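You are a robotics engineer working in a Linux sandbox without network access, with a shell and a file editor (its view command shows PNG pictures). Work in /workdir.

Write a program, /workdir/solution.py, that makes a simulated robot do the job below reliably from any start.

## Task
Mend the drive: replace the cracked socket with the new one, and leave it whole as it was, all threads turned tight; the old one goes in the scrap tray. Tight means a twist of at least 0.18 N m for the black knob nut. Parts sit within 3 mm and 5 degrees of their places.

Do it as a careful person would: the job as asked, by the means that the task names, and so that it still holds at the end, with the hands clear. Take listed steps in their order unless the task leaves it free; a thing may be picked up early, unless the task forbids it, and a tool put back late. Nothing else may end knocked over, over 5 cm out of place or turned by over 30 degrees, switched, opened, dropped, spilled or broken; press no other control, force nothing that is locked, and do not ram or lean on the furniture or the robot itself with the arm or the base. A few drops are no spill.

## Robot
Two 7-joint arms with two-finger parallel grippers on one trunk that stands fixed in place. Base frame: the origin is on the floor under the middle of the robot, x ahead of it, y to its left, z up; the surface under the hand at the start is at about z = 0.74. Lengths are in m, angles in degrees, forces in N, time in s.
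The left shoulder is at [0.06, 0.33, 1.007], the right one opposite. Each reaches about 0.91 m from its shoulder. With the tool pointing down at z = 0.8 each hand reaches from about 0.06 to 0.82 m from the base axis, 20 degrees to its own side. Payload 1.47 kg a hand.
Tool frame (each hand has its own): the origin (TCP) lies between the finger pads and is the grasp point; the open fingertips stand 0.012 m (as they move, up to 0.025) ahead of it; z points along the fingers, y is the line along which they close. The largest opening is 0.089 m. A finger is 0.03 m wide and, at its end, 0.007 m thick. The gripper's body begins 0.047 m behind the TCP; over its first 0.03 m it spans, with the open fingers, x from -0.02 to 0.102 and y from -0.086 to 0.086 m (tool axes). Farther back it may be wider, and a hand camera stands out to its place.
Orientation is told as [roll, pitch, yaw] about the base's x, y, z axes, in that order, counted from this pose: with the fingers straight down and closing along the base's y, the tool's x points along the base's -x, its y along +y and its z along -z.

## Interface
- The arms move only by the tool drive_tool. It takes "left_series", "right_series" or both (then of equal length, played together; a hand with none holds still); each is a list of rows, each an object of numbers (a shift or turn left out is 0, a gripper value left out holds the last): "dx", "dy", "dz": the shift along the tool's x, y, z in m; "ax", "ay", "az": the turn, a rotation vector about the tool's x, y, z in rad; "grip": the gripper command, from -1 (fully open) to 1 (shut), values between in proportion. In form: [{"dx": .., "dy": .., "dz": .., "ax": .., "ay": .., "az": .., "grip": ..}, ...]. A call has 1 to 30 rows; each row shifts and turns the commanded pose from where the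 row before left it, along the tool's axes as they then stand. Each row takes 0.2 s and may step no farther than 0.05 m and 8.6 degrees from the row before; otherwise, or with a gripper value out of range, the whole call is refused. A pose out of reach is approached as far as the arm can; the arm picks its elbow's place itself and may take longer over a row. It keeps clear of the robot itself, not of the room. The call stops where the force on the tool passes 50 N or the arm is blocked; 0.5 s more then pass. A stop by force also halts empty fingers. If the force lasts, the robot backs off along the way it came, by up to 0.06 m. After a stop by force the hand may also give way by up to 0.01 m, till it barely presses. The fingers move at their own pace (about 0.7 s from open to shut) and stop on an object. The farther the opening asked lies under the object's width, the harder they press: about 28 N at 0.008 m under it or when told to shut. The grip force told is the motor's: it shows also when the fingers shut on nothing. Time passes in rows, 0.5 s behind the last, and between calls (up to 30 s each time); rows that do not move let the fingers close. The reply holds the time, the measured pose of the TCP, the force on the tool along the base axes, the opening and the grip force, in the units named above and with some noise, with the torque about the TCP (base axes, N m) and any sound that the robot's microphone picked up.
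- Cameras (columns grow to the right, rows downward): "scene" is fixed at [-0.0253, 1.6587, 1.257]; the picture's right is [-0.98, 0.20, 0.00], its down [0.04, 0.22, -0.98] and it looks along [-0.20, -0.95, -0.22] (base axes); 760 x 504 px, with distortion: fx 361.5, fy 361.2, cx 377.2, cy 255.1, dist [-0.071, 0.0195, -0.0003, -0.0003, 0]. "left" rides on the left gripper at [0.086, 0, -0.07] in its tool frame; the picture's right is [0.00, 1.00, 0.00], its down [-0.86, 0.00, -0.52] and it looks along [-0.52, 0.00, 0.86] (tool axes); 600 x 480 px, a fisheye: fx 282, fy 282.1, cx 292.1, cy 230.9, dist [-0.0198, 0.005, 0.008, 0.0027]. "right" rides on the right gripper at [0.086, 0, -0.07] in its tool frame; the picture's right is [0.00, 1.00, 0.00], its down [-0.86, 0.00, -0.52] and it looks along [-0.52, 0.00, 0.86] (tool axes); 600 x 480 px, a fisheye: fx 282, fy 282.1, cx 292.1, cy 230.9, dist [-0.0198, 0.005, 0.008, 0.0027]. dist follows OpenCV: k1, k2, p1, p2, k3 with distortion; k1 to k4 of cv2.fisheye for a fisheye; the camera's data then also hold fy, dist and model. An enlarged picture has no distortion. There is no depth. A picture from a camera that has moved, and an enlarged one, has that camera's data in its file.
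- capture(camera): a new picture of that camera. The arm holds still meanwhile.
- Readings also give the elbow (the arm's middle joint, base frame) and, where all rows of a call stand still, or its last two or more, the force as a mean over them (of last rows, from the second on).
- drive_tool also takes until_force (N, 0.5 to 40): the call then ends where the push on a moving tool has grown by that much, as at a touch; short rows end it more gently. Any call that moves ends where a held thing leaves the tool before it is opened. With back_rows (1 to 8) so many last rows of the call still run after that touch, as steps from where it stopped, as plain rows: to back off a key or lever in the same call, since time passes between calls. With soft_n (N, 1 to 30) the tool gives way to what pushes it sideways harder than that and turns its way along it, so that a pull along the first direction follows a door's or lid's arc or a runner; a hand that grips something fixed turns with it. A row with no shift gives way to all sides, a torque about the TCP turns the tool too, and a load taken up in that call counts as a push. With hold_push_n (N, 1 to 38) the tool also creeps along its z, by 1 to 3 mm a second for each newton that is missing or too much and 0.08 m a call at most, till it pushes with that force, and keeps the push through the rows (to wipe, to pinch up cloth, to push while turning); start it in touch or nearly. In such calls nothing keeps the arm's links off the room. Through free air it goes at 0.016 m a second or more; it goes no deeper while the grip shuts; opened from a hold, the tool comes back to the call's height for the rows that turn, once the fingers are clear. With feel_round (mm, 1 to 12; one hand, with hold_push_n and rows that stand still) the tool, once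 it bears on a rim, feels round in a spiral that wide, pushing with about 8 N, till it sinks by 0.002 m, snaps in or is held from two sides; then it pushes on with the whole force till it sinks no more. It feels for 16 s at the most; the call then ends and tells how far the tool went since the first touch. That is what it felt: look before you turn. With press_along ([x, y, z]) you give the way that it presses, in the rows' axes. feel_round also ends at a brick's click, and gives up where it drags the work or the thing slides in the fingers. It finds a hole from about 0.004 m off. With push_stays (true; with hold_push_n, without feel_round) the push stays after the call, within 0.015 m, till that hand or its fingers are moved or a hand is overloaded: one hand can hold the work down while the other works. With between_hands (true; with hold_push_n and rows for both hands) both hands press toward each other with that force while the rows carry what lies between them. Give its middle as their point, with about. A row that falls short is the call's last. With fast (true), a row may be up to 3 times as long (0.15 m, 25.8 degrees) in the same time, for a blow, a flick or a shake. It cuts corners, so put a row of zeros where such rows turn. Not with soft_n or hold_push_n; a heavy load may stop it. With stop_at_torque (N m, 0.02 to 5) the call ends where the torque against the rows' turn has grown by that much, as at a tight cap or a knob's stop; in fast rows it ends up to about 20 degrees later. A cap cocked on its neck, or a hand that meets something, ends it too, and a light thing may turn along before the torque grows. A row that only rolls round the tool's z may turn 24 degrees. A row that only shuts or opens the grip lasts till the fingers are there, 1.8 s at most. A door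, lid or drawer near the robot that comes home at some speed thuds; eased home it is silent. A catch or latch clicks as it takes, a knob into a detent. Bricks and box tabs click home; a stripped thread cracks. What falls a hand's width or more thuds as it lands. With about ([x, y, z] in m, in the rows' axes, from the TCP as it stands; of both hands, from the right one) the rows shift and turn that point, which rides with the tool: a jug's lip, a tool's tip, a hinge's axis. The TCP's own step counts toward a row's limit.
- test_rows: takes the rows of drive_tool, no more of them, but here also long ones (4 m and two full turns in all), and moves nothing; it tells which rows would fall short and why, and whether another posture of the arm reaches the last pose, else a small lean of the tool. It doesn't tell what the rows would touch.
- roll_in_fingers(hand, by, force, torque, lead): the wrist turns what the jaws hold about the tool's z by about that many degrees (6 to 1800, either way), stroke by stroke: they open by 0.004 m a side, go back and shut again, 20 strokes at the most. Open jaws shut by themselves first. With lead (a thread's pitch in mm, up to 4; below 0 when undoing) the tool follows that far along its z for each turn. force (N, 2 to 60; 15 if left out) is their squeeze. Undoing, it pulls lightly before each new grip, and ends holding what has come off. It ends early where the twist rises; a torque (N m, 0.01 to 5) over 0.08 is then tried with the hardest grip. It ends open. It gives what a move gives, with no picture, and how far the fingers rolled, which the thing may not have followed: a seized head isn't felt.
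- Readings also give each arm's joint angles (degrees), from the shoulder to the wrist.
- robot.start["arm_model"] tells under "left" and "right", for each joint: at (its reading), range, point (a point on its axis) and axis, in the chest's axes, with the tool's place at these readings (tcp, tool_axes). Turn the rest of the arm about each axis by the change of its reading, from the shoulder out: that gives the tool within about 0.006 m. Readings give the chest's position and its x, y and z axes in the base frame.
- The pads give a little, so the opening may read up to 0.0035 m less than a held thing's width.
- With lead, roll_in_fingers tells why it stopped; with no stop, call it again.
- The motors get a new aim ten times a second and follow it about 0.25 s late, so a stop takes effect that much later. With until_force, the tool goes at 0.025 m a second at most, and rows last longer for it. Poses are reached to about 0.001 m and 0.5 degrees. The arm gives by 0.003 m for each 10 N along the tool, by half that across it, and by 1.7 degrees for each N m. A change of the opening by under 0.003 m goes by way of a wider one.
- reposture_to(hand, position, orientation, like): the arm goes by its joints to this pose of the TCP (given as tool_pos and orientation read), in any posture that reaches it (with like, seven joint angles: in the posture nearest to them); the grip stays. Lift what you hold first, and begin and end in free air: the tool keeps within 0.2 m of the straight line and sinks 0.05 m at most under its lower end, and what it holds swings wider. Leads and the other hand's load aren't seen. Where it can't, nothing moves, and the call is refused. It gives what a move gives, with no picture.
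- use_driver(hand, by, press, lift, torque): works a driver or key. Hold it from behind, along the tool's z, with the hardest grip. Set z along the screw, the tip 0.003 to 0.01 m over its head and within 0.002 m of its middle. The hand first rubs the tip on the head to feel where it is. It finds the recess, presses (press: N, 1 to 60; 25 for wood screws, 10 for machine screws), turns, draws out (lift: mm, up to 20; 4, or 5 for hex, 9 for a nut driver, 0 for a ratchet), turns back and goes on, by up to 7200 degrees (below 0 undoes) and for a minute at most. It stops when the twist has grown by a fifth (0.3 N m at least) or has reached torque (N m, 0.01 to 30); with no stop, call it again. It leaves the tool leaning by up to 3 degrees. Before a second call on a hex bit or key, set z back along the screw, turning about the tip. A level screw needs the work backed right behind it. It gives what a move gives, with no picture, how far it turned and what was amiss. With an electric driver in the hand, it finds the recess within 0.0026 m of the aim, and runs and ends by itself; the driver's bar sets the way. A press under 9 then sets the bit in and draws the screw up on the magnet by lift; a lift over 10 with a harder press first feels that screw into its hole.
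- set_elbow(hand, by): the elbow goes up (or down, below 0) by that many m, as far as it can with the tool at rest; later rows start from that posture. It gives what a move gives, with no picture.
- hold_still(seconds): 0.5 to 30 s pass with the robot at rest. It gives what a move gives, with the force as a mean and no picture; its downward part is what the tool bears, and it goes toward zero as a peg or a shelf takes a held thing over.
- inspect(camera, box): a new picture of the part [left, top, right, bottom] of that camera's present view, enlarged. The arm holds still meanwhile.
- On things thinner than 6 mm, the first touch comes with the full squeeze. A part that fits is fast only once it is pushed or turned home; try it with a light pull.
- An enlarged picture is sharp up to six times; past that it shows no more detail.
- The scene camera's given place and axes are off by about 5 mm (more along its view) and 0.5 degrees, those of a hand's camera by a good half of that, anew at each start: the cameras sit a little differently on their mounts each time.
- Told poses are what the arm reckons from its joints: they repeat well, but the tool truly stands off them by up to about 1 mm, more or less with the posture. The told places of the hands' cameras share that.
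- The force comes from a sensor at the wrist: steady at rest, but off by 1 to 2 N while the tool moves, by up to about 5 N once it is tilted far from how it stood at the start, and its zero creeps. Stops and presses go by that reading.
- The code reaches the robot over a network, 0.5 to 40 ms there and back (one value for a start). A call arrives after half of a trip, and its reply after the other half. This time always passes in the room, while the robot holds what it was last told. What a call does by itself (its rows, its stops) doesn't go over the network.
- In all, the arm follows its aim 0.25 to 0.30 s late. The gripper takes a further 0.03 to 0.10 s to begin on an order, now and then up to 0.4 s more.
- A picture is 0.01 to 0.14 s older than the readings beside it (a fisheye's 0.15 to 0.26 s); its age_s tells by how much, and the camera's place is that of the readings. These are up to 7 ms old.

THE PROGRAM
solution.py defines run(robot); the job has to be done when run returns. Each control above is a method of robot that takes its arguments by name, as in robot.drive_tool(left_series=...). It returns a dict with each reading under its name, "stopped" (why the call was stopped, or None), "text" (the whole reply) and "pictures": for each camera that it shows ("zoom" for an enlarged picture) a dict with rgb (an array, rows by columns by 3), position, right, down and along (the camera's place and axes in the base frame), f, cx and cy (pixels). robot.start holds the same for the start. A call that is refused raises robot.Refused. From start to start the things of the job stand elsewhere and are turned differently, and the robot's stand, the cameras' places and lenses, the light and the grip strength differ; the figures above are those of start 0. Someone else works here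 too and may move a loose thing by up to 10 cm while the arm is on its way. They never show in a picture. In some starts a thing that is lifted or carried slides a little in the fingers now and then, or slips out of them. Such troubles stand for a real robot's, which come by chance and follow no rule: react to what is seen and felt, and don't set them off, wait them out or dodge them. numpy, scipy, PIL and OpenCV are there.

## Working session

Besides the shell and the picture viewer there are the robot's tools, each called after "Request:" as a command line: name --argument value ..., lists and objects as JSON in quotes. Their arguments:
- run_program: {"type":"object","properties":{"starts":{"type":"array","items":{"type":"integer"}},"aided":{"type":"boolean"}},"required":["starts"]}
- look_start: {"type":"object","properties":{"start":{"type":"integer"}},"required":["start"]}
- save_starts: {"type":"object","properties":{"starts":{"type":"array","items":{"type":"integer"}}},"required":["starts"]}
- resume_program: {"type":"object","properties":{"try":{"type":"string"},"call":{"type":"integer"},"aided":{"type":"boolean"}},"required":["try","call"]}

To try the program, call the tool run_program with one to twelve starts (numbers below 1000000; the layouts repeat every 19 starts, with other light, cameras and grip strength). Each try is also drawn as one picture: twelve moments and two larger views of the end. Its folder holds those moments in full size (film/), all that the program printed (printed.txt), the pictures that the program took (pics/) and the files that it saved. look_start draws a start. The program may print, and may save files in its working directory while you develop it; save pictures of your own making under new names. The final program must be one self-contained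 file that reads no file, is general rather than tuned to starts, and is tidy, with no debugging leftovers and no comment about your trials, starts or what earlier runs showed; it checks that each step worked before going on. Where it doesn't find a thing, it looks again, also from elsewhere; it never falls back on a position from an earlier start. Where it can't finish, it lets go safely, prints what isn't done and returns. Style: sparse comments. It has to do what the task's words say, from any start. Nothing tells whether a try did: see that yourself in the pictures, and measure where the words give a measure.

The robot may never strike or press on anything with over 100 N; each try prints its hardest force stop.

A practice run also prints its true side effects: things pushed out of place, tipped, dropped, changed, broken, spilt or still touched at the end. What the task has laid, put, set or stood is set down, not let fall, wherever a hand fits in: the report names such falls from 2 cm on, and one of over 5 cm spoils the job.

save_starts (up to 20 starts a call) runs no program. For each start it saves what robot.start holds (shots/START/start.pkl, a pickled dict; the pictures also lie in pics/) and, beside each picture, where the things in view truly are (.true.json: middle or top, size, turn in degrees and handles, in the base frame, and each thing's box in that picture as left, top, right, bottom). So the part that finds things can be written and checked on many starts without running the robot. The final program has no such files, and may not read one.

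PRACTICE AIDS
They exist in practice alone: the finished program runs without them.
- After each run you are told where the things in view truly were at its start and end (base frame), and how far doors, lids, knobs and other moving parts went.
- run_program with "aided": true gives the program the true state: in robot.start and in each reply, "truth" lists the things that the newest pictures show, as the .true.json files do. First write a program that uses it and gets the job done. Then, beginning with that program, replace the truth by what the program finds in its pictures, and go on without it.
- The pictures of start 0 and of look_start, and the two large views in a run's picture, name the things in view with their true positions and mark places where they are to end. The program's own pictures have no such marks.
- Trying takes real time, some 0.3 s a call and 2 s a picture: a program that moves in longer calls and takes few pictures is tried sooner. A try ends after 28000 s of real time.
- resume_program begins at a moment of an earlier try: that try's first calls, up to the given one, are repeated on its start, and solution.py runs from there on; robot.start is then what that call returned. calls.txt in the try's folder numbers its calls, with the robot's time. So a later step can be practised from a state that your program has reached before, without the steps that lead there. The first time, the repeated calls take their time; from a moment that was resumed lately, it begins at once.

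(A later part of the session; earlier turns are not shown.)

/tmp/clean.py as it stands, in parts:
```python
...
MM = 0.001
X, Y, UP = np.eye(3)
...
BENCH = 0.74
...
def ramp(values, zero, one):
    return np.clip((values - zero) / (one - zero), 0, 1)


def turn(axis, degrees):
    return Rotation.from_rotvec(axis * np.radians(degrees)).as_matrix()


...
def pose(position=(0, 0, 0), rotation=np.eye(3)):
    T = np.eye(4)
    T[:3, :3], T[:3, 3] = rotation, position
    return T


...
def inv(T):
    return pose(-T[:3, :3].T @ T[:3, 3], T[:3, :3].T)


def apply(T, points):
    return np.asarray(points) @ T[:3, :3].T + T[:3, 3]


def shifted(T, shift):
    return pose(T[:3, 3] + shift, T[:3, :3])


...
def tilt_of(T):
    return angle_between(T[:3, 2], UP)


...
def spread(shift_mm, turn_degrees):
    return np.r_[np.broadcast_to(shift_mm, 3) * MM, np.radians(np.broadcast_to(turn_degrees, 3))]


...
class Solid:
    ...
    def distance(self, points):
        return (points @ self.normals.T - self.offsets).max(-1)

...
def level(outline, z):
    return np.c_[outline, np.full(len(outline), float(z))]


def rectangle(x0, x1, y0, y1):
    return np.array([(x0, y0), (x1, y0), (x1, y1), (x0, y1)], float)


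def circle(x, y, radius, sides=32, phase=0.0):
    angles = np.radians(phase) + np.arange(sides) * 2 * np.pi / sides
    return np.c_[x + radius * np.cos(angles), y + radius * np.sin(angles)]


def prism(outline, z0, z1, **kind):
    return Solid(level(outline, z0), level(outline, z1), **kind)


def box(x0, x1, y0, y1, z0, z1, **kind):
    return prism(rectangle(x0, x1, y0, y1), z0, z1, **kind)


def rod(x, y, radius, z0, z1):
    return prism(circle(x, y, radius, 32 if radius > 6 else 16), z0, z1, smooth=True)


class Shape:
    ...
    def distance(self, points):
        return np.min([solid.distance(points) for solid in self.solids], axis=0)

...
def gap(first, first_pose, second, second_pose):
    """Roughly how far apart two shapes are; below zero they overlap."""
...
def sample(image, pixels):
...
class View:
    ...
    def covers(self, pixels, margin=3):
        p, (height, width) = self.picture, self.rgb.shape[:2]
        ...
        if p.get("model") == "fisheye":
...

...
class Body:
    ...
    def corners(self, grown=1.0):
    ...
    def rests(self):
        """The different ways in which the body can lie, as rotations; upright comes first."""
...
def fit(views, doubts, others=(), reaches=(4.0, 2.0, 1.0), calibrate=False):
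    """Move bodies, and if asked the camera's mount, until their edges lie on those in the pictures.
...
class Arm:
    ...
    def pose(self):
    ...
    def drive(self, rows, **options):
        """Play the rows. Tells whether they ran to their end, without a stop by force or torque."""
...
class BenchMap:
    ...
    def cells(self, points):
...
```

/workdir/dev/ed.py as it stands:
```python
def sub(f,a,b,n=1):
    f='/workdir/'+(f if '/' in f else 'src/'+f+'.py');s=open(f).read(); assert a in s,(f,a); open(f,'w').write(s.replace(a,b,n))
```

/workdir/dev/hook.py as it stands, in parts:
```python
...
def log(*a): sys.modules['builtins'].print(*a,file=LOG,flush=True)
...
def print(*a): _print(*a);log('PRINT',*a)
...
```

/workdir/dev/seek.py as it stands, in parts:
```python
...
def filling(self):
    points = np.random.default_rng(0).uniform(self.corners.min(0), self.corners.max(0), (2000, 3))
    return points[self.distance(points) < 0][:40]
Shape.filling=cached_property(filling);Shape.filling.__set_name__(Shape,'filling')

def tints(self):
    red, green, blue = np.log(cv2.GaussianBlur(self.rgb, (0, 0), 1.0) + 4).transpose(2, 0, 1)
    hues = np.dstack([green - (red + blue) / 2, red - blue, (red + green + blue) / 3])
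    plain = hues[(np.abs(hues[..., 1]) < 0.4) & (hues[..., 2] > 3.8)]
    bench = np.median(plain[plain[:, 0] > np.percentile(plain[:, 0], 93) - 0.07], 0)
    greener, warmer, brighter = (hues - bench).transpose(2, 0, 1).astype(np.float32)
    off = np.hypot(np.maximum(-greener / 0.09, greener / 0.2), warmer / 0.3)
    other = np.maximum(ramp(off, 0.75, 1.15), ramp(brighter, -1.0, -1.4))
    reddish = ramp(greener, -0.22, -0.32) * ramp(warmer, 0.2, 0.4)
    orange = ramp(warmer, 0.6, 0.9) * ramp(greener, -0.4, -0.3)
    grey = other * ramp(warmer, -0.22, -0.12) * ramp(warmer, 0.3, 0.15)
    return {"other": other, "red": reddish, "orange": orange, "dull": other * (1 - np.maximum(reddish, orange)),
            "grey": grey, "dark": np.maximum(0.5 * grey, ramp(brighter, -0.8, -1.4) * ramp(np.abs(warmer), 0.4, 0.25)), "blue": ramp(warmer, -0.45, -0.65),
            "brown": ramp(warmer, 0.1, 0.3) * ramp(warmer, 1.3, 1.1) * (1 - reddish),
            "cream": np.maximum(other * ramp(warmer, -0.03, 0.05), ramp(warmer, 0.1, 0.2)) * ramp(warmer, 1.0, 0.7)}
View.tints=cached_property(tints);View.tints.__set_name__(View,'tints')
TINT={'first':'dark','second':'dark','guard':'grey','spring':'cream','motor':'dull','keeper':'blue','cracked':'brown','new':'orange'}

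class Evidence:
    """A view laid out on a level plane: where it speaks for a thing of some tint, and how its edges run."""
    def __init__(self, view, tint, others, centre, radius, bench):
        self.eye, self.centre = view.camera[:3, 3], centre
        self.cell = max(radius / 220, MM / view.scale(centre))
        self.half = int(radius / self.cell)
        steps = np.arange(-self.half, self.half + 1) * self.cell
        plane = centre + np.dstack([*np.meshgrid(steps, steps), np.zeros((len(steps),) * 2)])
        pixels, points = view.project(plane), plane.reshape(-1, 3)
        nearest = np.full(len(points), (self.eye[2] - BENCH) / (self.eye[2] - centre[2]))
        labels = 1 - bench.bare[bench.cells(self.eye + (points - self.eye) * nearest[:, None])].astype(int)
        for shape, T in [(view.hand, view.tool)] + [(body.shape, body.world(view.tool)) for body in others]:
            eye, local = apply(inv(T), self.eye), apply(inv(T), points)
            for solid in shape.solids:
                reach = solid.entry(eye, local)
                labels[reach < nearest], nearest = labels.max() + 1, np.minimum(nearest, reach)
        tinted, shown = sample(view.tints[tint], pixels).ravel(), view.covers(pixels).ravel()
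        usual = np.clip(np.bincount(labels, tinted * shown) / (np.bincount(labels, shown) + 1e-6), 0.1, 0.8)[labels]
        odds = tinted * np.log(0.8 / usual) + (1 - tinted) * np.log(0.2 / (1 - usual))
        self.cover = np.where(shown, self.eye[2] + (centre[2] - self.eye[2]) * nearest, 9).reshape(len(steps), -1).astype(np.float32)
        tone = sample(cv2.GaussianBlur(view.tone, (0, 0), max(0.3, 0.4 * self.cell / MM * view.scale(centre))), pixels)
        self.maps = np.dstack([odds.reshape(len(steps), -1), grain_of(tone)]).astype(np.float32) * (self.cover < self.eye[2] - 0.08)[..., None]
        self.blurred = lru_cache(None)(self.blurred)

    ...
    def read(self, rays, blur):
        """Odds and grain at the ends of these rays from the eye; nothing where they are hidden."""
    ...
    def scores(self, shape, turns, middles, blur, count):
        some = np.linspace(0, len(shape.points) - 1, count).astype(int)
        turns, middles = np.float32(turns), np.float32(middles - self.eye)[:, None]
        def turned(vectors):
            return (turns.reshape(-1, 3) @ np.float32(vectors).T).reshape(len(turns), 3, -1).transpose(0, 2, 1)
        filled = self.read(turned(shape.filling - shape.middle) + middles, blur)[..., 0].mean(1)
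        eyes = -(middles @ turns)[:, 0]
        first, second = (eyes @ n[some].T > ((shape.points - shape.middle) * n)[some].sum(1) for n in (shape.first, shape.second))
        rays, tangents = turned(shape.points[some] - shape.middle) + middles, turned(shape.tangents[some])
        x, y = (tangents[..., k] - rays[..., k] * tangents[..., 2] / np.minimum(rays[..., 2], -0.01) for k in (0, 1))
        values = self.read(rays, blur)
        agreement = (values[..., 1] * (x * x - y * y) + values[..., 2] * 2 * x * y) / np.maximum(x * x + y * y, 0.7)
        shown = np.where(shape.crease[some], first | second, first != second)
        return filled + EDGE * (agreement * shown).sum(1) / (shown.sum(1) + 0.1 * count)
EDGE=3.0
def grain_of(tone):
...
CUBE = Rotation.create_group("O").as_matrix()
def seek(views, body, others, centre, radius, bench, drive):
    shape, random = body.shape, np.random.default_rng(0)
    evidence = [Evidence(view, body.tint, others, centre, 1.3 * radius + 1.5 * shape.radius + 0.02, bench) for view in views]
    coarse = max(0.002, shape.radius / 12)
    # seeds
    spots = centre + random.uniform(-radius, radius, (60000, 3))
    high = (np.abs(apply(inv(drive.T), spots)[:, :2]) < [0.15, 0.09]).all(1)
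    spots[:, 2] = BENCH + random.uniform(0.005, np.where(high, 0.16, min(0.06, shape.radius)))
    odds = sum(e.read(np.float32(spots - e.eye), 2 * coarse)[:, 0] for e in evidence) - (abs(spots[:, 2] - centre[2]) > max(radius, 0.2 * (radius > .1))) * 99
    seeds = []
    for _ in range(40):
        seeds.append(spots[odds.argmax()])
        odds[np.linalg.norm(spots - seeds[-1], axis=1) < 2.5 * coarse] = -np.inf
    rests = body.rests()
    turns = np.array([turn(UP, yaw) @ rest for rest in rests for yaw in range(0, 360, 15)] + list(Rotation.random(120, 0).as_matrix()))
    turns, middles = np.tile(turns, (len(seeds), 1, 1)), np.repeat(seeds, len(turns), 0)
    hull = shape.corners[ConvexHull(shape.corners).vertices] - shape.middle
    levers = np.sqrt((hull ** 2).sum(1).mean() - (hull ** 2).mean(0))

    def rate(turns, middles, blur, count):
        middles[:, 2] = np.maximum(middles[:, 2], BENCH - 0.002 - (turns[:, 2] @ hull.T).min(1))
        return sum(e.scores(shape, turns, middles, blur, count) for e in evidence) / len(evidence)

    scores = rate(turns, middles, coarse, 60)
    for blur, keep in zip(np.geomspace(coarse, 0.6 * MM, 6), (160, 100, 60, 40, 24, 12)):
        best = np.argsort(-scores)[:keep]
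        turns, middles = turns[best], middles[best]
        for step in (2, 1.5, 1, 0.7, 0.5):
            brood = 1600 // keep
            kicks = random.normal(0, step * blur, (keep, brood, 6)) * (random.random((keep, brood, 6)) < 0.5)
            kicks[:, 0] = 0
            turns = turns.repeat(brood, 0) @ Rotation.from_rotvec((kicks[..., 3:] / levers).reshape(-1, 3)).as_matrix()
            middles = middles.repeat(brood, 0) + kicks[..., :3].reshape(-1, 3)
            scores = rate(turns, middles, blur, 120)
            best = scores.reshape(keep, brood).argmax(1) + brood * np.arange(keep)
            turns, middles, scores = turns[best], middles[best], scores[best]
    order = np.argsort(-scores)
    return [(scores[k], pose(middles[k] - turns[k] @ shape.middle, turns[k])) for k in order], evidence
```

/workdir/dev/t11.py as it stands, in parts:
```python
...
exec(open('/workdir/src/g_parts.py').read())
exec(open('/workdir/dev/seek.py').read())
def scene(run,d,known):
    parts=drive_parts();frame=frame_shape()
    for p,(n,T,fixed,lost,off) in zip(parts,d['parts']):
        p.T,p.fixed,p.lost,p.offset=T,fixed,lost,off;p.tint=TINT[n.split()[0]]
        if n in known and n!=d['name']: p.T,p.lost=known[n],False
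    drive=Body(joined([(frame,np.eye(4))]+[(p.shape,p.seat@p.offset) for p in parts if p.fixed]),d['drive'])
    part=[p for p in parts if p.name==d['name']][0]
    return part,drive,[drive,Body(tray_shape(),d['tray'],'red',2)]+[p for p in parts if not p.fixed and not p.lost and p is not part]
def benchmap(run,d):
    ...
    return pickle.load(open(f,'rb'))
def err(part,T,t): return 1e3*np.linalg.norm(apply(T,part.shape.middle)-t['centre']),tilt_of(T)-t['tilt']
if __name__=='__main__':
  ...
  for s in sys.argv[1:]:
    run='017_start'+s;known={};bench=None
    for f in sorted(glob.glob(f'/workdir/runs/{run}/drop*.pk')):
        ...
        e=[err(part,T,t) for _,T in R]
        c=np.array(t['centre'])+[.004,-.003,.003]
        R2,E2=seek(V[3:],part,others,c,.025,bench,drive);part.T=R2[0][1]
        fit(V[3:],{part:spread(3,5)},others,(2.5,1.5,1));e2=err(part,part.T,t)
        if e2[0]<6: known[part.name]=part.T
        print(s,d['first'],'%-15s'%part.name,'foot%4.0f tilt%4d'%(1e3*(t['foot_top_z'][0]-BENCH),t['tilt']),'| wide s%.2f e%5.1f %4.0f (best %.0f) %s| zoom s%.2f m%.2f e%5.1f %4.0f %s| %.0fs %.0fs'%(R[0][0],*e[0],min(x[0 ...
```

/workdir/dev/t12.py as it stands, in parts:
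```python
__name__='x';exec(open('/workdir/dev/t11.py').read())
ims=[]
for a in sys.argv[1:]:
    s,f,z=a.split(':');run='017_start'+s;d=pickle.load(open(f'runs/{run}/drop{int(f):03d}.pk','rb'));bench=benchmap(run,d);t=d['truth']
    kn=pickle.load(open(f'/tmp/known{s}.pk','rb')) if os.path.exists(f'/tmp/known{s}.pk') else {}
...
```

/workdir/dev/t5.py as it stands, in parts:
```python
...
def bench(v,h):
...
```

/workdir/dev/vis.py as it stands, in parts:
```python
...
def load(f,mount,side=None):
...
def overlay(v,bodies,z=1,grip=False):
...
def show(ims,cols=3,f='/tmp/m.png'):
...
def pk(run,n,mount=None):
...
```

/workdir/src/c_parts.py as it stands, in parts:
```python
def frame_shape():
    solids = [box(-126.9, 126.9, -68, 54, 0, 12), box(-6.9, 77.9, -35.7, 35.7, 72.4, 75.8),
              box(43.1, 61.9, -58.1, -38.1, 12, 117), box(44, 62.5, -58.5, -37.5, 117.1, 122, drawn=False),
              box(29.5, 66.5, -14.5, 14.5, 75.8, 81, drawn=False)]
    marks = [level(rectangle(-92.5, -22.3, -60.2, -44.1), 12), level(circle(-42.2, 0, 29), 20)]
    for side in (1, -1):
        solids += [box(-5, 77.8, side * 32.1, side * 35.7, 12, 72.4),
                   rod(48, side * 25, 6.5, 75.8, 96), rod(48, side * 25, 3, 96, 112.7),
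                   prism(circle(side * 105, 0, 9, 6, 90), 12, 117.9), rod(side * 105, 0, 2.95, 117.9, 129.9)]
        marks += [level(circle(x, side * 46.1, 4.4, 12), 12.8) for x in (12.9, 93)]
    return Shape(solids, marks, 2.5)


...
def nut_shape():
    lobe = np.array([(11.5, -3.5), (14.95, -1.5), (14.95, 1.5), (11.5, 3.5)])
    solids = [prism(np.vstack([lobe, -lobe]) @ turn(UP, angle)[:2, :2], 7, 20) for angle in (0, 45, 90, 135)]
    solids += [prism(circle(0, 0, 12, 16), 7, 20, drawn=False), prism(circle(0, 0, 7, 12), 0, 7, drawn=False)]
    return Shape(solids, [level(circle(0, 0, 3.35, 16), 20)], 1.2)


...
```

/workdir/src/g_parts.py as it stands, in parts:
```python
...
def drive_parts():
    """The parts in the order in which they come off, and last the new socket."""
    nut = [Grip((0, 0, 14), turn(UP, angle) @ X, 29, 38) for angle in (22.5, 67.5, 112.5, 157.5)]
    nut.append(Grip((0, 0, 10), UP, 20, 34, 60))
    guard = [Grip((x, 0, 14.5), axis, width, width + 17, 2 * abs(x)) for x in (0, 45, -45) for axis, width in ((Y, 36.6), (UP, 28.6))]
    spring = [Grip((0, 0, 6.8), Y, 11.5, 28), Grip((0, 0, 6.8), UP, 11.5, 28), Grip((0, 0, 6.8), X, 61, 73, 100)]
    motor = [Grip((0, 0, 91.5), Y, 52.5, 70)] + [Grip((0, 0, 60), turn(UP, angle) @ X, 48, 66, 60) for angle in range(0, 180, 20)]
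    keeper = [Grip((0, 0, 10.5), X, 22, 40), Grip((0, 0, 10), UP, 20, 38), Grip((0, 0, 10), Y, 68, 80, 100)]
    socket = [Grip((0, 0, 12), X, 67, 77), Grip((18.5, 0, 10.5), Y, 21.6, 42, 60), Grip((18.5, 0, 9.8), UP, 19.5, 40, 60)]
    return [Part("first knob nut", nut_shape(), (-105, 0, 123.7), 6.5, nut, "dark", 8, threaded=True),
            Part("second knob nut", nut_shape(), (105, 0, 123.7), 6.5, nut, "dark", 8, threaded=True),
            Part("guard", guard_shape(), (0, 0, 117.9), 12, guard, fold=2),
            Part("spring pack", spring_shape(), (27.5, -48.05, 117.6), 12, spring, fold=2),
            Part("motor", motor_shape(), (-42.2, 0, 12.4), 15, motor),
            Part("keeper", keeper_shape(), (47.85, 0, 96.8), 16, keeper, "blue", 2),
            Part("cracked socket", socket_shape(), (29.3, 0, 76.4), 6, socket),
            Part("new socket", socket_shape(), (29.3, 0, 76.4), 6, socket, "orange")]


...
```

View /tmp/m.png

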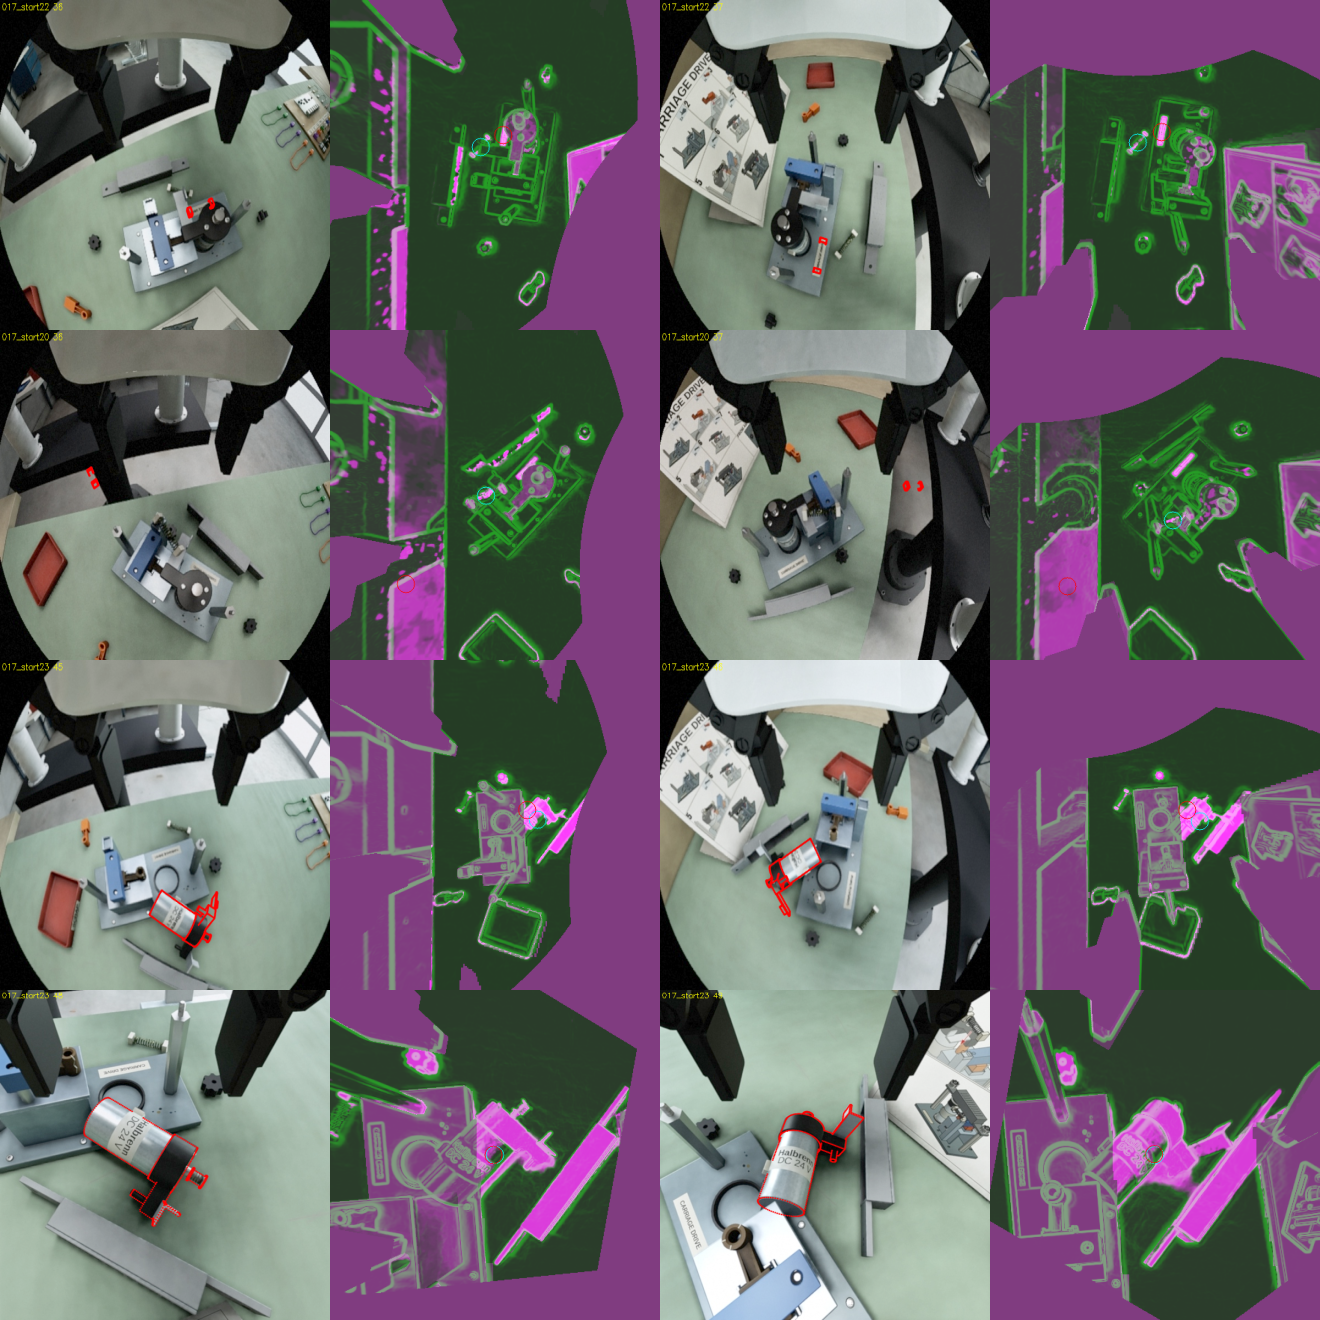

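```bash
cd /workdir && python3 - <<'E'
exec(open('/workdir/dev/ed.py').read())
sub('c_parts','''box(29.5, 66.5, -14.5, 14.5, 75.8, 81, drawn=False)]
    marks = [level(rectangle(-92.5, -22.3, -60.2, -44.1), 12), level(circle(-42.2, 0, 29), 20)]''','''box(29.5, 66.5, -14.5, 14.5, 75.8, 81, drawn=False), box(-94, -21, -62, -42.5, 11, 12.1, drawn=False)]
    marks = [level(rectangle(-92.5, -22.3, -60.2, -44.1), 12), level(circle(-42.2, 0, 29), 20)]''')
sub('c_parts','''prism(circle(0, 0, 7, 12), 0, 7, drawn=False)]''','''rod(0, 0, 7, 0, 7)]''')
s=open('dev/seek.py').read()
s=s.replace('''        odds = tinted * np.log''','''        usual[labels == 1] = 0.8
        odds = tinted * np.log''')
s=s.replace("shape.filling - shape.middle","shape.filling - shape.centroid").replace("shape.points - shape.middle","shape.points - shape.centroid").replace("shape.points[some] - shape.middle","shape.points[some] - shape.centroid")
s=s.replace("Shape.filling=cached","Shape.centroid=property(lambda self:self.filling.mean(0))\nShape.filling=cached")
s=s[:s.index("CUBE =")]+'''
def seek(views, body, others, centre, radius, bench, drive):
    shape, random = body.shape, np.random.default_rng(0)
    evidence = [Evidence(view, body.tint, others, centre, 1.3 * radius + 1.5 * shape.radius + 0.02, bench) for view in views]
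    coarse = max(0.002, shape.radius / 12)
    spots = centre + random.uniform(-radius, radius, (60000, 3))
    high = (np.abs(apply(inv(drive.T), spots)[:, :2]) < [0.15, 0.09]).all(1)
    spots[:, 2] = BENCH + random.uniform(0.005, np.where(high, 0.16, min(0.06, shape.radius)))
    spots = spots[(bench.heights[bench.cells(spots)] == 0) & (bench.edge[bench.cells(spots)] > 0) & (abs(spots[:, 2] - centre[2]) < radius)]
    odds = sum(e.read(np.float32(spots - e.eye), 2 * coarse)[:, 0] for e in evidence)
    seeds = []
    for _ in range(40):
        seeds.append(spots[odds.argmax()])
        odds[np.linalg.norm(spots - seeds[-1], axis=1) < 2.5 * coarse] = -np.inf
    turns = np.array([turn(UP, yaw) @ rest for rest in body.rests() for yaw in range(0, 360, 15)] + list(Rotation.random(300, 0).as_matrix()))
    turns, middles = np.tile(turns, (len(seeds), 1, 1)), np.repeat(seeds, len(turns), 0)
    hull = shape.corners[ConvexHull(shape.corners).vertices] - shape.centroid
    levers = np.sqrt(shape.filling.var(0).sum() - shape.filling.var(0))

    def rate(turns, middles, blur, count):
        middles[:, 2] = np.maximum(middles[:, 2], BENCH - 0.002 - (turns[:, 2] @ hull.T).min(1))
        return sum(e.scores(shape, turns, middles, blur, count) for e in evidence) / len(evidence)

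    def placed(k):
        return pose(middles[k] - turns[k] @ shape.centroid, turns[k])

    def afloat(T):
        return abs(min([apply(T, shape.corners)[:, 2].min() - BENCH] + [gap(shape, T, other.shape, other.T) for other in others]))

    scores = rate(turns, middles, coarse, 100)
    for blur, keep in zip(np.geomspace(coarse, 0.6 * MM, 6), (200, 120, 60, 30, 16, 10)):
        best = []
        for _ in range(keep):
            best.append(scores.argmax())
            alike = (np.linalg.norm(middles - middles[best[-1]], axis=1) < 2 * blur + 0.002) & ((turns * turns[best[-1]]).sum((1, 2)) > 2.85)
            scores[alike] -= 1
        turns, middles = turns[best], middles[best]
        for step in (2.5, 1.5, 1, 0.7, 0.5):
            brood = 2000 // keep
            kicks = random.normal(0, step * blur, (keep, brood, 6)) * (random.random((keep, brood, 6)) < 0.5)
            kicks[:, 0] = 0
            turns = turns.repeat(brood, 0) @ Rotation.from_rotvec((kicks[..., 3:] / levers).reshape(-1, 3)).as_matrix()
            middles = middles.repeat(brood, 0) + kicks[..., :3].reshape(-1, 3)
            scores = rate(turns, middles, blur, 200)
            best = scores.reshape(keep, brood).argmax(1) + brood * np.arange(keep)
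            turns, middles, scores = turns[best], middles[best], scores[best]
        if keep <= 60:
            scores -= [np.clip(80 * (afloat(placed(k)) - 0.001 - blur), 0, 0.6) for k in range(keep)]
    return [(scores[k], placed(k)) for k in np.argsort(-scores)], evidence
'''
open('dev/seek.py','w').write(s)
s=open('dev/t11.py').read()
s=s.replace("c=np.array(t['centre'])+[.004,-.003,.003]","c=apply(R[0][1],part.shape.centroid) if e[0][0]<max(20,800*part.shape.radius) else np.array(t['centre'])+[.004,-.003,.003]")
s=s.replace("c,.025,bench","c,max(.02,.5*part.shape.radius),bench").replace("if e2[0]<6: known[part.name]=part.T","if e2[0]<10: known[part.name]=part.T;pickle.dump(known,open(f'/tmp/known{s}.pk','wb'))")
s=s.replace("return 1e3*np.linalg.norm(apply(T,part.shape.middle)-t['centre']),tilt_of(T)-t['tilt']","return 1e3*np.linalg.norm(apply(T,part.shape.middle)-t['centre']),0 if 'spring' in part.name else tilt_of(T)-t['tilt']")
open('dev/t11.py','w').write(s)
E
export OMP_NUM_THREADS=1; (timeout 570 python3 dev/t11.py 20 22 24 26 28 49 > /tmp/a.txt 2>&1 & timeout 570 python3 dev/t11.py 21 23 25 27 29 31 > /tmp/b.txt 2>&1; wait); cat /tmp/a.txt /tmp/b.txt | sort -k3,3 | sed 's/ knob nut//; s/  */ /g' | awk '/XX/{print;next}{n[$3]++; ok[$3]=ok[$3] " " $0}END{for(k in n)print k,n[k],"ok"}'; cat /tmp/a.txt /tmp/b.txt | grep -v XX | sed -E 's/.*zoom s([0-9.]+) m([0-9.]+).*/\1:\2/' | sort | tr '\n' ' '
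```

```text
31 26 guard foot 128 tilt 3 | wide s1.05 e 16.9 176 (best 11) | zoom s1.10 m0.27 e 33.5 176 XX| 3s 3s
24 53 keeper foot 72 tilt 160 | wide s2.68 e 1.2 -144 (best 0) | zoom s2.04 m0.62 e 1.0 -54 XX| 3s 3s
25 53 keeper foot 0 tilt 82 | wide s2.10 e 3.3 86 (best 1) | zoom s2.16 m0.42 e 3.9 78 XX| 3s 3s
20 44 motor foot -28 tilt 81 | wide s1.83 e 43.9 37 (best 26) XX| zoom s1.03 m0.14 e 42.0 42 XX| 4s 4s
23 44 motor foot -19 tilt 97 | wide s1.62 e 64.5 -9 (best 59) XX| zoom s1.23 m0.09 e 82.0 33 XX| 4s 4s
25 44 motor foot -52 tilt 90 | wide s1.70 e177.5 -14 (best 37) XX| zoom s1.03 m0.15 e 50.2 2 XX| 4s 4s
29 44 motor foot -29 tilt 96 | wide s1.76 e 44.9 58 (best 9) XX| zoom s1.41 m0.07 e 44.9 45 XX| 3s 3s
21 17 second foot -8 tilt 39 | wide s2.33 e 1.7 9 (best 1) | zoom s2.45 m0.51 e 0.5 -7 XX| 3s 3s
22 17 second foot 0 tilt 0 | wide s1.29 e 5.5 89 (best 4) | zoom s1.44 m0.10 e 5.5 72 XX| 3s 3s
24 17 second foot 123 tilt 0 | wide s1.50 e 1.4 8 (best 1) | zoom s1.38 m0.35 e 9.0 179 XX| 4s 4s
22 35 spring pack foot 0 tilt 90 | wide s0.65 e218.3 0 (best 212) XX| zoom s1.97 m0.48 e 1.4 0 | 3s 3s
23 35 spring pack foot 117 tilt 6 | wide s0.44 e 42.6 0 (best 43) XX| zoom s1.74 m0.54 e 1.6 0 | 4s 4s
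24 35 spring pack foot 116 tilt 15 | wide s0.43 e220.7 0 (best 79) XX| zoom s1.51 m0.44 e 1.3 0 | 3s 4s
25 35 spring pack foot 0 tilt 0 | wide s1.07 e 30.5 0 (best 27) XX| zoom s2.07 m0.46 e 2.5 0 | 3s 4s
27 37 spring pack foot 0 tilt 90 | wide s0.77 e 31.1 0 (best 30) XX| zoom s2.32 m0.49 e 1.6 0 | 3s 3s
28 35 spring pack foot 12 tilt 0 | wide s0.56 e 82.0 0 (best 82) XX| zoom s1.23 m0.63 e 1.2 0 | 3s 4s
first 11 ok
guard 9 ok
new 5 ok
motor 3 ok
second 8 ok
cracked 6 ok
spring 2 ok
keeper 6 ok
0.84:0.57 0.90:0.50 1.09:0.62 1.17:0.63 1.26:0.55 1.36:0.74 1.38:0.59 1.38:0.63 1.46:0.60 1.52:0.43 1.53:0.67 1.58:0.68 1.59:0.62 1.60:0.52 1.60:0.66 1.65:0.62 1.68:0.59 1.69:0.65 1.70:0.63 1.71:0.71 1.71:0.73 1.76:0.39 1.86:0.55 1.88:0.60 1.99:0.56 2.00:0.52 2.07:0.67 2.08:0.62 2.11:0.69 2.17:0.55 2.20:0.59 2.24:0.74 2.29:0.61 2.32:0.55 2.39:0.58 2.40:0.71 2.46:0.63 2.47:0.57 2.47:0.81 2.64:0.79 2.67:0.64 2.67:0.70 2.80:0.72 2.85:0.66 2.92:0.77 2.96:0.82 3.02:0.73 3.12:0.82 3.33:0.77 3.53:0.86 
```

```bash
cd /workdir && python3 - <<'E'
s=open('dev/seek.py').read()
s=s.replace('''    points = np.random.default_rng(0).uniform(self.corners.min(0), self.corners.max(0), (2000, 3))
    return points[self.distance(points) < 0][:40]''','''    points = np.random.default_rng(0).uniform(self.corners.min(0), self.corners.max(0), (2000, 3))
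    return points[np.any([solid.distance(points) < 0 for solid in self.solids if solid.drawn], axis=0)][:50]''')
s=s.replace('''    hull = shape.corners''','''    anchors = random.choice(shape.filling - shape.centroid, len(turns)) * random.choice([0, 0.7, 1], (len(turns), 1))
    middles -= (turns @ anchors[..., None])[..., 0]
    hull = shape.corners''')
s=s.replace('''            kicks[:, 0] = 0
''','''            kicks[..., 3:] = kicks[..., 3:] / levers + random.uniform(-np.pi, np.pi, (keep, brood, 3)) * (random.random((keep, brood, 3)) < 0.06)
            kicks[:, 0] = 0
''').replace("(kicks[..., 3:] / levers).reshape","kicks[..., 3:].reshape")
s=s.replace("coarse = max(0.002, shape.radius / 12)","coarse = max(0.002, shape.radius / 12)").replace("for step in (2.5, 1.5, 1, 0.7, 0.5):","for step in (2.5, 2, 1.5, 1, 0.7, 0.5):")
s=s.replace("Rotation.random(300, 0)","Rotation.random(600, 0)").replace("for yaw in range(0, 360, 15)]","for yaw in range(0, 360, 5)]").replace("brood = 2000 // keep","brood = min(3000 // keep, 100)")
open('dev/seek.py','w').write(s)
E
cat > dev/t11.sh <<'E'
cd /workdir;export OMP_NUM_THREADS=1; (timeout 570 python3 dev/t11.py 20 22 24 26 28 49 > /tmp/a.txt 2>&1 & timeout 570 python3 dev/t11.py 21 23 25 27 29 31 > /tmp/b.txt 2>&1; wait); cat /tmp/a.txt /tmp/b.txt | sort -k3,3 | sed 's/ knob nut//; s/  */ /g' | awk '/XX|Error|File/{print;next}{n[$3]++}END{for(k in n)printf "%s %d ok; ",k,n[k]}'; cat /tmp/a.txt /tmp/b.txt | grep -v XX | sed -E 's/.*zoom s([0-9.]+) m([0-9.]+).*/\2/' | sort | head -8| tr '\n' ' '
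E
bash dev/t11.sh
```

```text
31 26 guard foot 128 tilt 3 | wide s1.01 e 11.4 167 (best 1) | zoom s0.99 m0.27 e 14.6 0 XX| 5s 4s
24 53 keeper foot 72 tilt 160 | wide s2.65 e 1.1 -145 (best 1) | zoom s2.00 m0.62 e 1.0 -54 XX| 5s 5s
25 53 keeper foot 0 tilt 82 | wide s2.32 e 6.1 92 (best 2) | zoom s2.21 m0.59 e 3.8 17 XX| 4s 5s
20 44 motor foot -28 tilt 81 | wide s1.80 e 28.6 49 (best 13) XX| zoom s1.03 m0.12 e 25.1 -20 XX| 5s 6s
23 44 motor foot -19 tilt 97 | wide s1.62 e 86.4 -7 (best 49) XX| zoom s1.39 m0.13 e 58.9 -4 XX| 5s 6s
25 44 motor foot -52 tilt 90 | wide s1.68 e182.5 -17 (best 51) XX| zoom s1.03 m0.30 e 41.4 0 XX| 5s 5s
27 46 motor foot -19 tilt 88 | wide s2.21 e 28.1 -11 (best 2) XX| zoom s2.44 m0.56 e 2.7 0 | 5s 5s
28 44 motor foot -4 tilt 88 | wide s2.23 e 18.3 1 (best 18) | zoom s1.50 m0.25 e 28.9 3 XX| 5s 5s
29 44 motor foot -29 tilt 96 | wide s1.70 e 44.8 57 (best 24) XX| zoom s1.37 m0.11 e 21.6 38 XX| 5s 5s
20 17 second foot 123 tilt 0 | wide s1.15 e 8.4 177 (best 2) | zoom s1.38 m0.54 e 9.4 179 XX| 5s 5s
22 17 second foot 0 tilt 0 | wide s1.29 e 4.9 83 (best 4) | zoom s1.42 m0.08 e 4.6 76 XX| 5s 5s
24 17 second foot 123 tilt 0 | wide s1.50 e 7.9 174 (best 1) | zoom s1.38 m0.35 e 8.9 179 XX| 5s 5s
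28 17 second foot 0 tilt 0 | wide s2.45 e 4.2 62 (best 4) | zoom s1.79 m0.30 e 5.3 65 XX| 5s 5s
28 35 spring pack foot 12 tilt 0 | wide s0.44 e262.0 0 (best 86) XX| zoom s1.25 m0.63 e 1.2 0 | 5s 5s
first 11 ok; guard 9 ok; new 5 ok; motor 1 ok; second 7 ok; cracked 5 ok; spring 7 ok; keeper 5 ok; 0.39 0.48 0.49 0.50 0.50 0.51 0.51 0.53 
```

```bash
cd /workdir && cat > dev/t13.py <<'E'
__name__='x';exec(open('/workdir/dev/t11.py').read())
ims=[]
for a in sys.argv[1:]:
    s,f=a.split(':');run='017_start'+s;d=pickle.load(open(f'runs/{run}/drop{int(f):03d}.pk','rb'));bench=benchmap(run,d);t=d['truth']
    kn=pickle.load(open(f'/tmp/known{s}.pk','rb')) if os.path.exists(f'/tmp/known{s}.pk') else {}
    order=[p[0] for p in d['parts']];kn={n:T for n,T in kn.items() if order.index(n)<order.index(d['name'])}
    part,drive,others=scene(run,d,kn);V=[pk(run,d['first']+k+3) for k in range(3)];sh=part.shape
    c=np.array(t['centre'])
    R,E=seek(V,part,others,c,max(.02,.5*sh.radius),bench,drive)
    Rs=np.array([turn(UP,a)@turn(X,t['tilt'])@turn(UP,b) for a in range(0,360,4) for b in range(0,360,4)])
    sc=sum(e.scores(sh,Rs,c+Rs@(sh.centroid-sh.middle),.002,400) for e in E);k=sc.argmax()
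    part.T=pose(c-Rs[k]@sh.middle,Rs[k]);fit(V,{part:spread(3,5)},others,(4,2.5,1.5,1));Tt=part.T
    print(a,part.name,'true m%.2f'%part.match,err(part,Tt,t))
    for nm,T in (('true',Tt),('found',R[0][1])):
        o=[]
        for b in (.007,.003,.0015,.0006):
            EDGE=0;f0=np.mean([e.scores(sh,T[None,:3,:3],apply(T,sh.centroid)[None],b,200) for e in E]);EDGE=3
            o.append('%.2f+%.2f'%(f0,np.mean([e.scores(sh,T[None,:3,:3],apply(T,sh.centroid)[None],b,200) for e in E])-f0))
        print('  ',nm,*o,'afloat %.1f'%(1e3*min([apply(T, sh.corners)[:, 2].min() - BENCH] + [gap(sh, T, other.shape, other.T) for other in others])))
        part.T=T;ims.append(cv2.resize(overlay(V[1],[part]),(330,330),interpolation=cv2.INTER_AREA))
show(ims,4)
E
python3 dev/t13.py 20:44 23:44 28:44 29:44 22:17 28:17 24:17 31:26
```

```text
20:44 motor true m0.53 (np.float64(1.2217635986690283), np.float64(0.021663875110917274))
   true 0.64+0.27 0.73+0.49 0.75+0.59 0.71+0.52 afloat -19.2
   found 0.66+0.20 0.76+0.22 0.79+0.23 0.80+0.21 afloat 1.3
23:44 motor true m0.48 (np.float64(1.288311903745999), np.float64(0.8979929014347334))
   true 0.27+0.29 0.30+0.53 0.30+0.62 0.29+0.51 afloat -14.0
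   found 0.96+0.02 1.13+0.13 1.20+0.17 1.23+0.14 afloat 1.5
28:44 motor true m0.44 (np.float64(1.9846916009788733), np.float64(0.08534086919641481))
   true 0.96+0.30 1.07+0.47 1.10+0.53 1.09+0.43 afloat 1.4
   found 1.04+0.18 1.18+0.32 1.23+0.38 1.26+0.33 afloat -0.5
29:44 motor true m0.60 (np.float64(0.37156530331938187), np.float64(-0.46342096245983555))
   true 0.84+0.43 0.92+0.67 0.93+0.76 0.94+0.62 afloat -9.0
   found 1.03+0.06 1.16+0.11 1.20+0.14 1.23+0.14 afloat -1.4
22:17 second knob nut true m0.42 (np.float64(1.9890925624406348), np.float64(0.7954482830908225))
   true 0.42+0.09 0.83+0.15 0.92+0.27 0.95+0.36 afloat 1.5
   found 0.52+0.19 1.00+0.23 1.16+0.23 1.25+0.20 afloat -2.0
28:17 second knob nut true m0.52 (np.float64(2.248432413849094), np.float64(0.36551163659616576))
   true 0.63+0.06 1.18+0.12 1.34+0.25 1.40+0.38 afloat 1.8
   found 0.63+0.07 1.20+0.13 1.38+0.27 1.45+0.38 afloat 1.7
24:17 second knob nut true m0.41 (np.float64(1.9153587358207378), np.float64(0.2636431154210966))
   true 0.43+0.21 0.79+0.27 0.90+0.36 0.94+0.37 afloat 1.0
   found 0.44+0.21 0.80+0.28 0.92+0.39 0.98+0.41 afloat 1.6
31:26 guard true m0.65 (np.float64(0.9479943022707723), np.float64(0.5898031844615925))
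   true 0.46+0.60 0.56+0.85 0.62+0.91 0.65+0.79 afloat -11.1
   found 0.43+0.55 0.53+0.58 0.57+0.50 0.58+0.39 afloat -0.6
```

View /tmp/m.png

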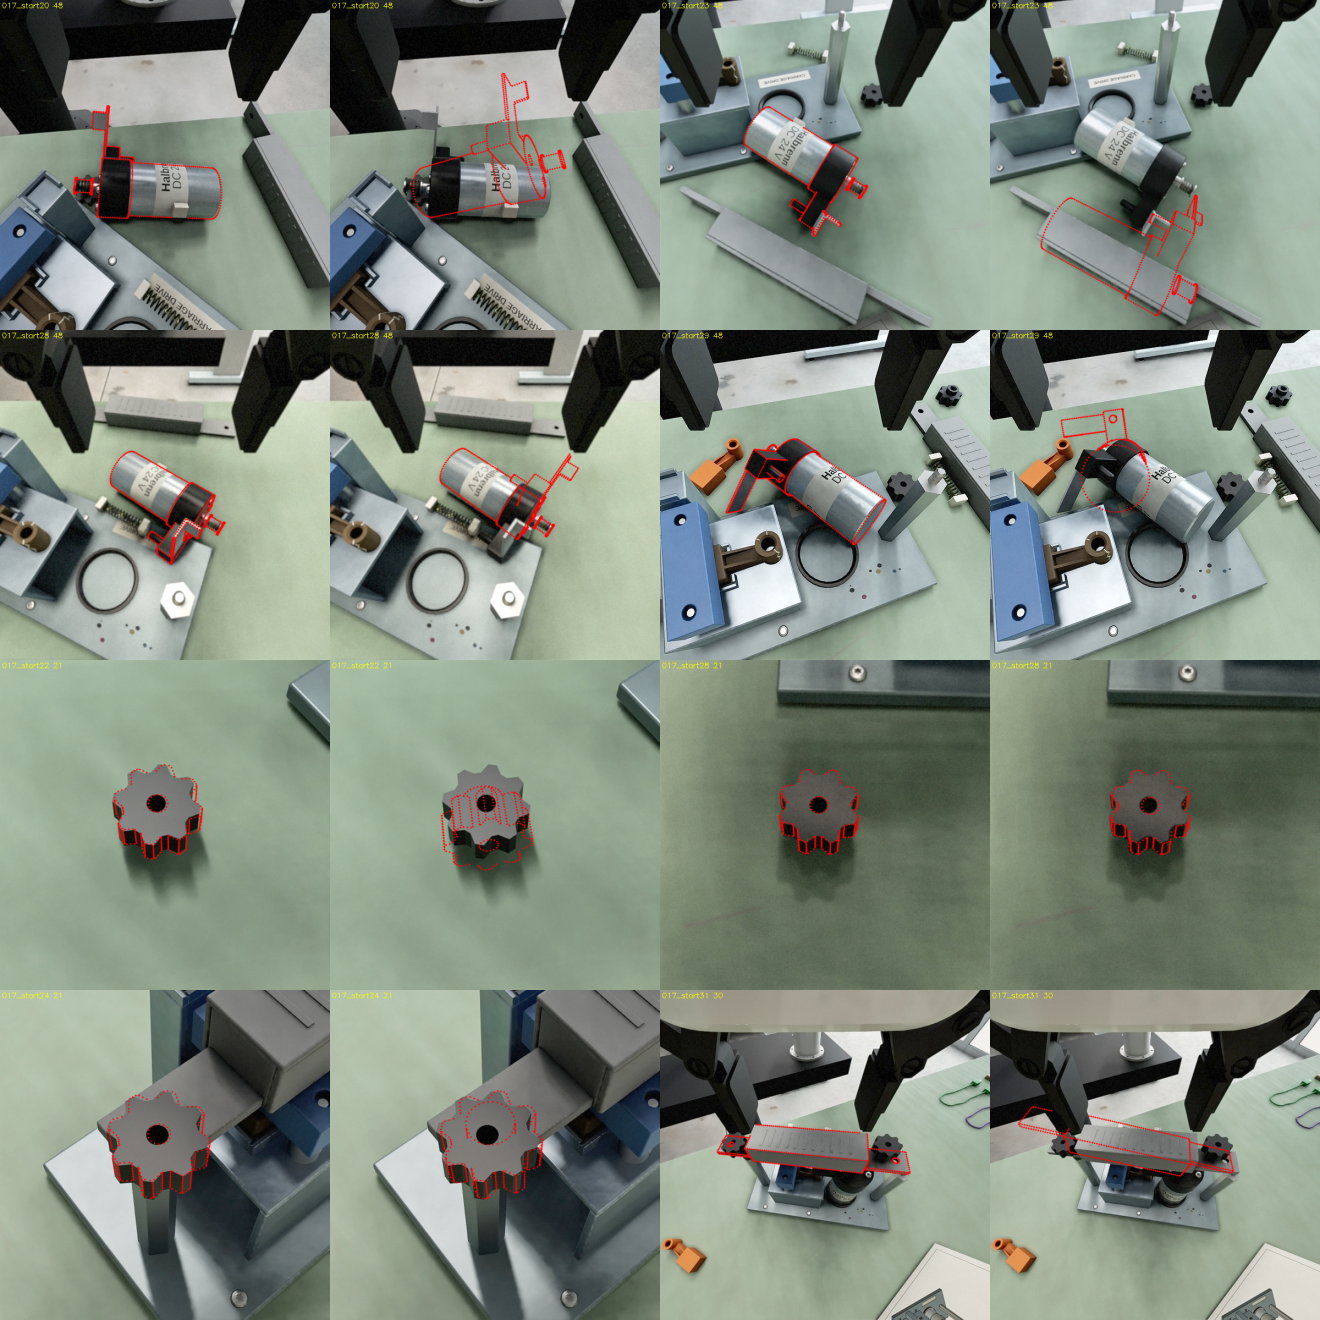

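```bash
cd /workdir && python3 - <<'E'
s=open('dev/seek.py').read()
s=s.replace('''    grey = other * ramp(warmer, -0.22, -0.12) * ramp(warmer, 0.3, 0.15)
''','''    dark = ramp(brighter, -0.8, -1.4) * ramp(np.abs(warmer), 0.4, 0.25)
    grey = np.maximum(dark, other * ramp(warmer, -0.22, -0.12) * ramp(warmer, 0.3, 0.15))
''').replace('''"dark": np.maximum(0.5 * grey, ramp(brighter, -0.8, -1.4) * ramp(np.abs(warmer), 0.4, 0.25))''','''"dark": dark''')
s=s.replace("TINT={'first':'dark','second':'dark','guard':'grey','spring':'cream','motor':'dull',","TINT={'first':'dark grey','second':'dark grey','guard':'grey','spring':'cream','motor':'dark grey',")
a=s.index("        tinted, shown =");b=s.index("        self.cover =")
s=s[:a]+'''        shown, odds = view.covers(pixels).ravel(), np.full(len(points), -np.inf)
        for tinted in (sample(view.tints[name], pixels).ravel() for name in tint.split()):
            usual = np.clip(np.bincount(labels, tinted * shown) / (np.bincount(labels, shown) + 1e-6), 0.2, 0.8)
            usual = np.where(labels == 1, 0.8, usual[labels])
            odds = np.maximum(odds, tinted * np.log(0.8 / usual) + (1 - tinted) * np.log(0.2 / (1 - usual)))
'''+s[b:]
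s=s.replace("EDGE=3.0","EDGE=5.0")
s=s.replace("return abs(min([apply(T, shape.corners)[:, 2].min() - BENCH] + [gap(shape, T, other.shape, other.T) for other in others]))","return min([apply(T, shape.corners)[:, 2].min() - BENCH] + [gap(shape, T, other.shape, other.T) for other in others])")
s+='''
def verify(views, body, others, ranked):
    results = []
    for score, T in ranked[:5]:
        body.T = T
        fit(views, {body: spread(3, 5)}, others, (2.5, 1.5))
        T, matches = body.T, []
        for view in views:
            fit([view], {body: spread(1, 1)}, others, (1.5, 1))
            matches.append(body.match)
            body.T = T
        match = np.mean(sorted(matches)[1:])
        results.append((match + 0.3 * score + 0.04 * T[2, 2], match, T))
    _, body.match, body.T = max(results, key=lambda result: result[0])
'''
open('dev/seek.py','w').write(s)
s=open('dev/t11.py').read()
s=s.replace("fit(V[3:],{part:spread(3,5)},others,(2.5,1.5,1));","verify(V[3:],part,others,R2);")
s=s.replace("    part=[p for","""    for p in parts:
        if p.name in known and p.name!=d['name'] and 'nut' not in p.name:
            tr=pickle.load(open(f"/workdir/runs/{run}/v{d['first']+4:03d}.pk",'rb'))['truth'];tr=tr if isinstance(tr,list) else tr['things']
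            for t in tr:
                if p.name.split()[0] in t['name'] and 'centre' in t: p.T=shifted(p.T,t['centre']-apply(p.T,p.shape.middle))
    part=[p for""")
open('dev/t11.py','w').write(s)
E
sed -i 's/timeout 570/timeout 900/g' dev/t11.sh; bash dev/t11.sh
```

```text
24 53 keeper foot 72 tilt 160 | wide s2.91 e 0.8 -145 (best 1) | zoom s2.55 m0.81 e 2.0 -139 XX| 5s 5s
25 53 keeper foot 0 tilt 82 | wide s2.66 e 1.6 4 (best 1) | zoom s2.93 m0.88 e 1.8 16 XX| 5s 5s
25 44 motor foot -52 tilt 90 | wide s1.29 e 59.9 83 (best 38) XX| zoom s1.40 m0.40 e 38.9 0 XX| 5s 6s
22 35 spring pack foot 0 tilt 90 | wide s0.80 e232.5 0 (best 168) XX| zoom s2.34 m0.74 e 1.4 0 | 4s 5s
27 37 spring pack foot 0 tilt 90 | wide s0.73 e199.7 0 (best 169) XX| zoom s2.66 m0.77 e 1.7 0 | 5s 5s
28 35 spring pack foot 12 tilt 0 | wide s0.78 e253.0 0 (best 107) XX| zoom s1.58 m0.74 e 1.2 0 | 5s 5s
first 11 ok; guard 10 ok; new 5 ok; motor 5 ok; second 11 ok; cracked 5 ok; spring 5 ok; keeper 5 ok; 0.57 0.59 0.60 0.67 0.68 0.69 0.71 0.74 
```

```bash
cd /workdir && python3 dev/t12.py 22:35:0 27:37:0 28:35:0; grep spring /tmp/a.txt /tmp/b.txt | cut -c12-
```

```text
20 35 spring pack     foot 117 tilt  56 | wide s1.83 e  1.1    0 (best 1)   | zoom s2.40 m0.83 e  1.7    0   | 5s 5s
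22 35 spring pack     foot   0 tilt  90 | wide s0.80 e232.5    0 (best 168) XX| zoom s2.34 m0.74 e  1.4    0   | 4s 5s
24 35 spring pack     foot 116 tilt  15 | wide s1.59 e  1.1    0 (best 1)   | zoom s2.04 m0.84 e  1.2    0   | 5s 5s
28 35 spring pack     foot  12 tilt   0 | wide s0.78 e253.0    0 (best 107) XX| zoom s1.58 m0.74 e  1.2    0   | 5s 5s
23 35 spring pack     foot 117 tilt   6 | wide s2.14 e  0.9    0 (best 1)   | zoom s2.59 m0.76 e  1.8    0   | 5s 5s
25 35 spring pack     foot   0 tilt   0 | wide s2.26 e  2.8    0 (best 3)   | zoom s2.41 m0.82 e  2.4    0   | 5s 5s
27 37 spring pack     foot   0 tilt  90 | wide s0.73 e199.7    0 (best 169) XX| zoom s2.66 m0.77 e  1.7    0   | 5s 5s
29 35 spring pack     foot   0 tilt   0 | wide s2.13 e  1.5    0 (best 1)   | zoom s2.63 m0.84 e  0.5    0   | 6s 6s
```

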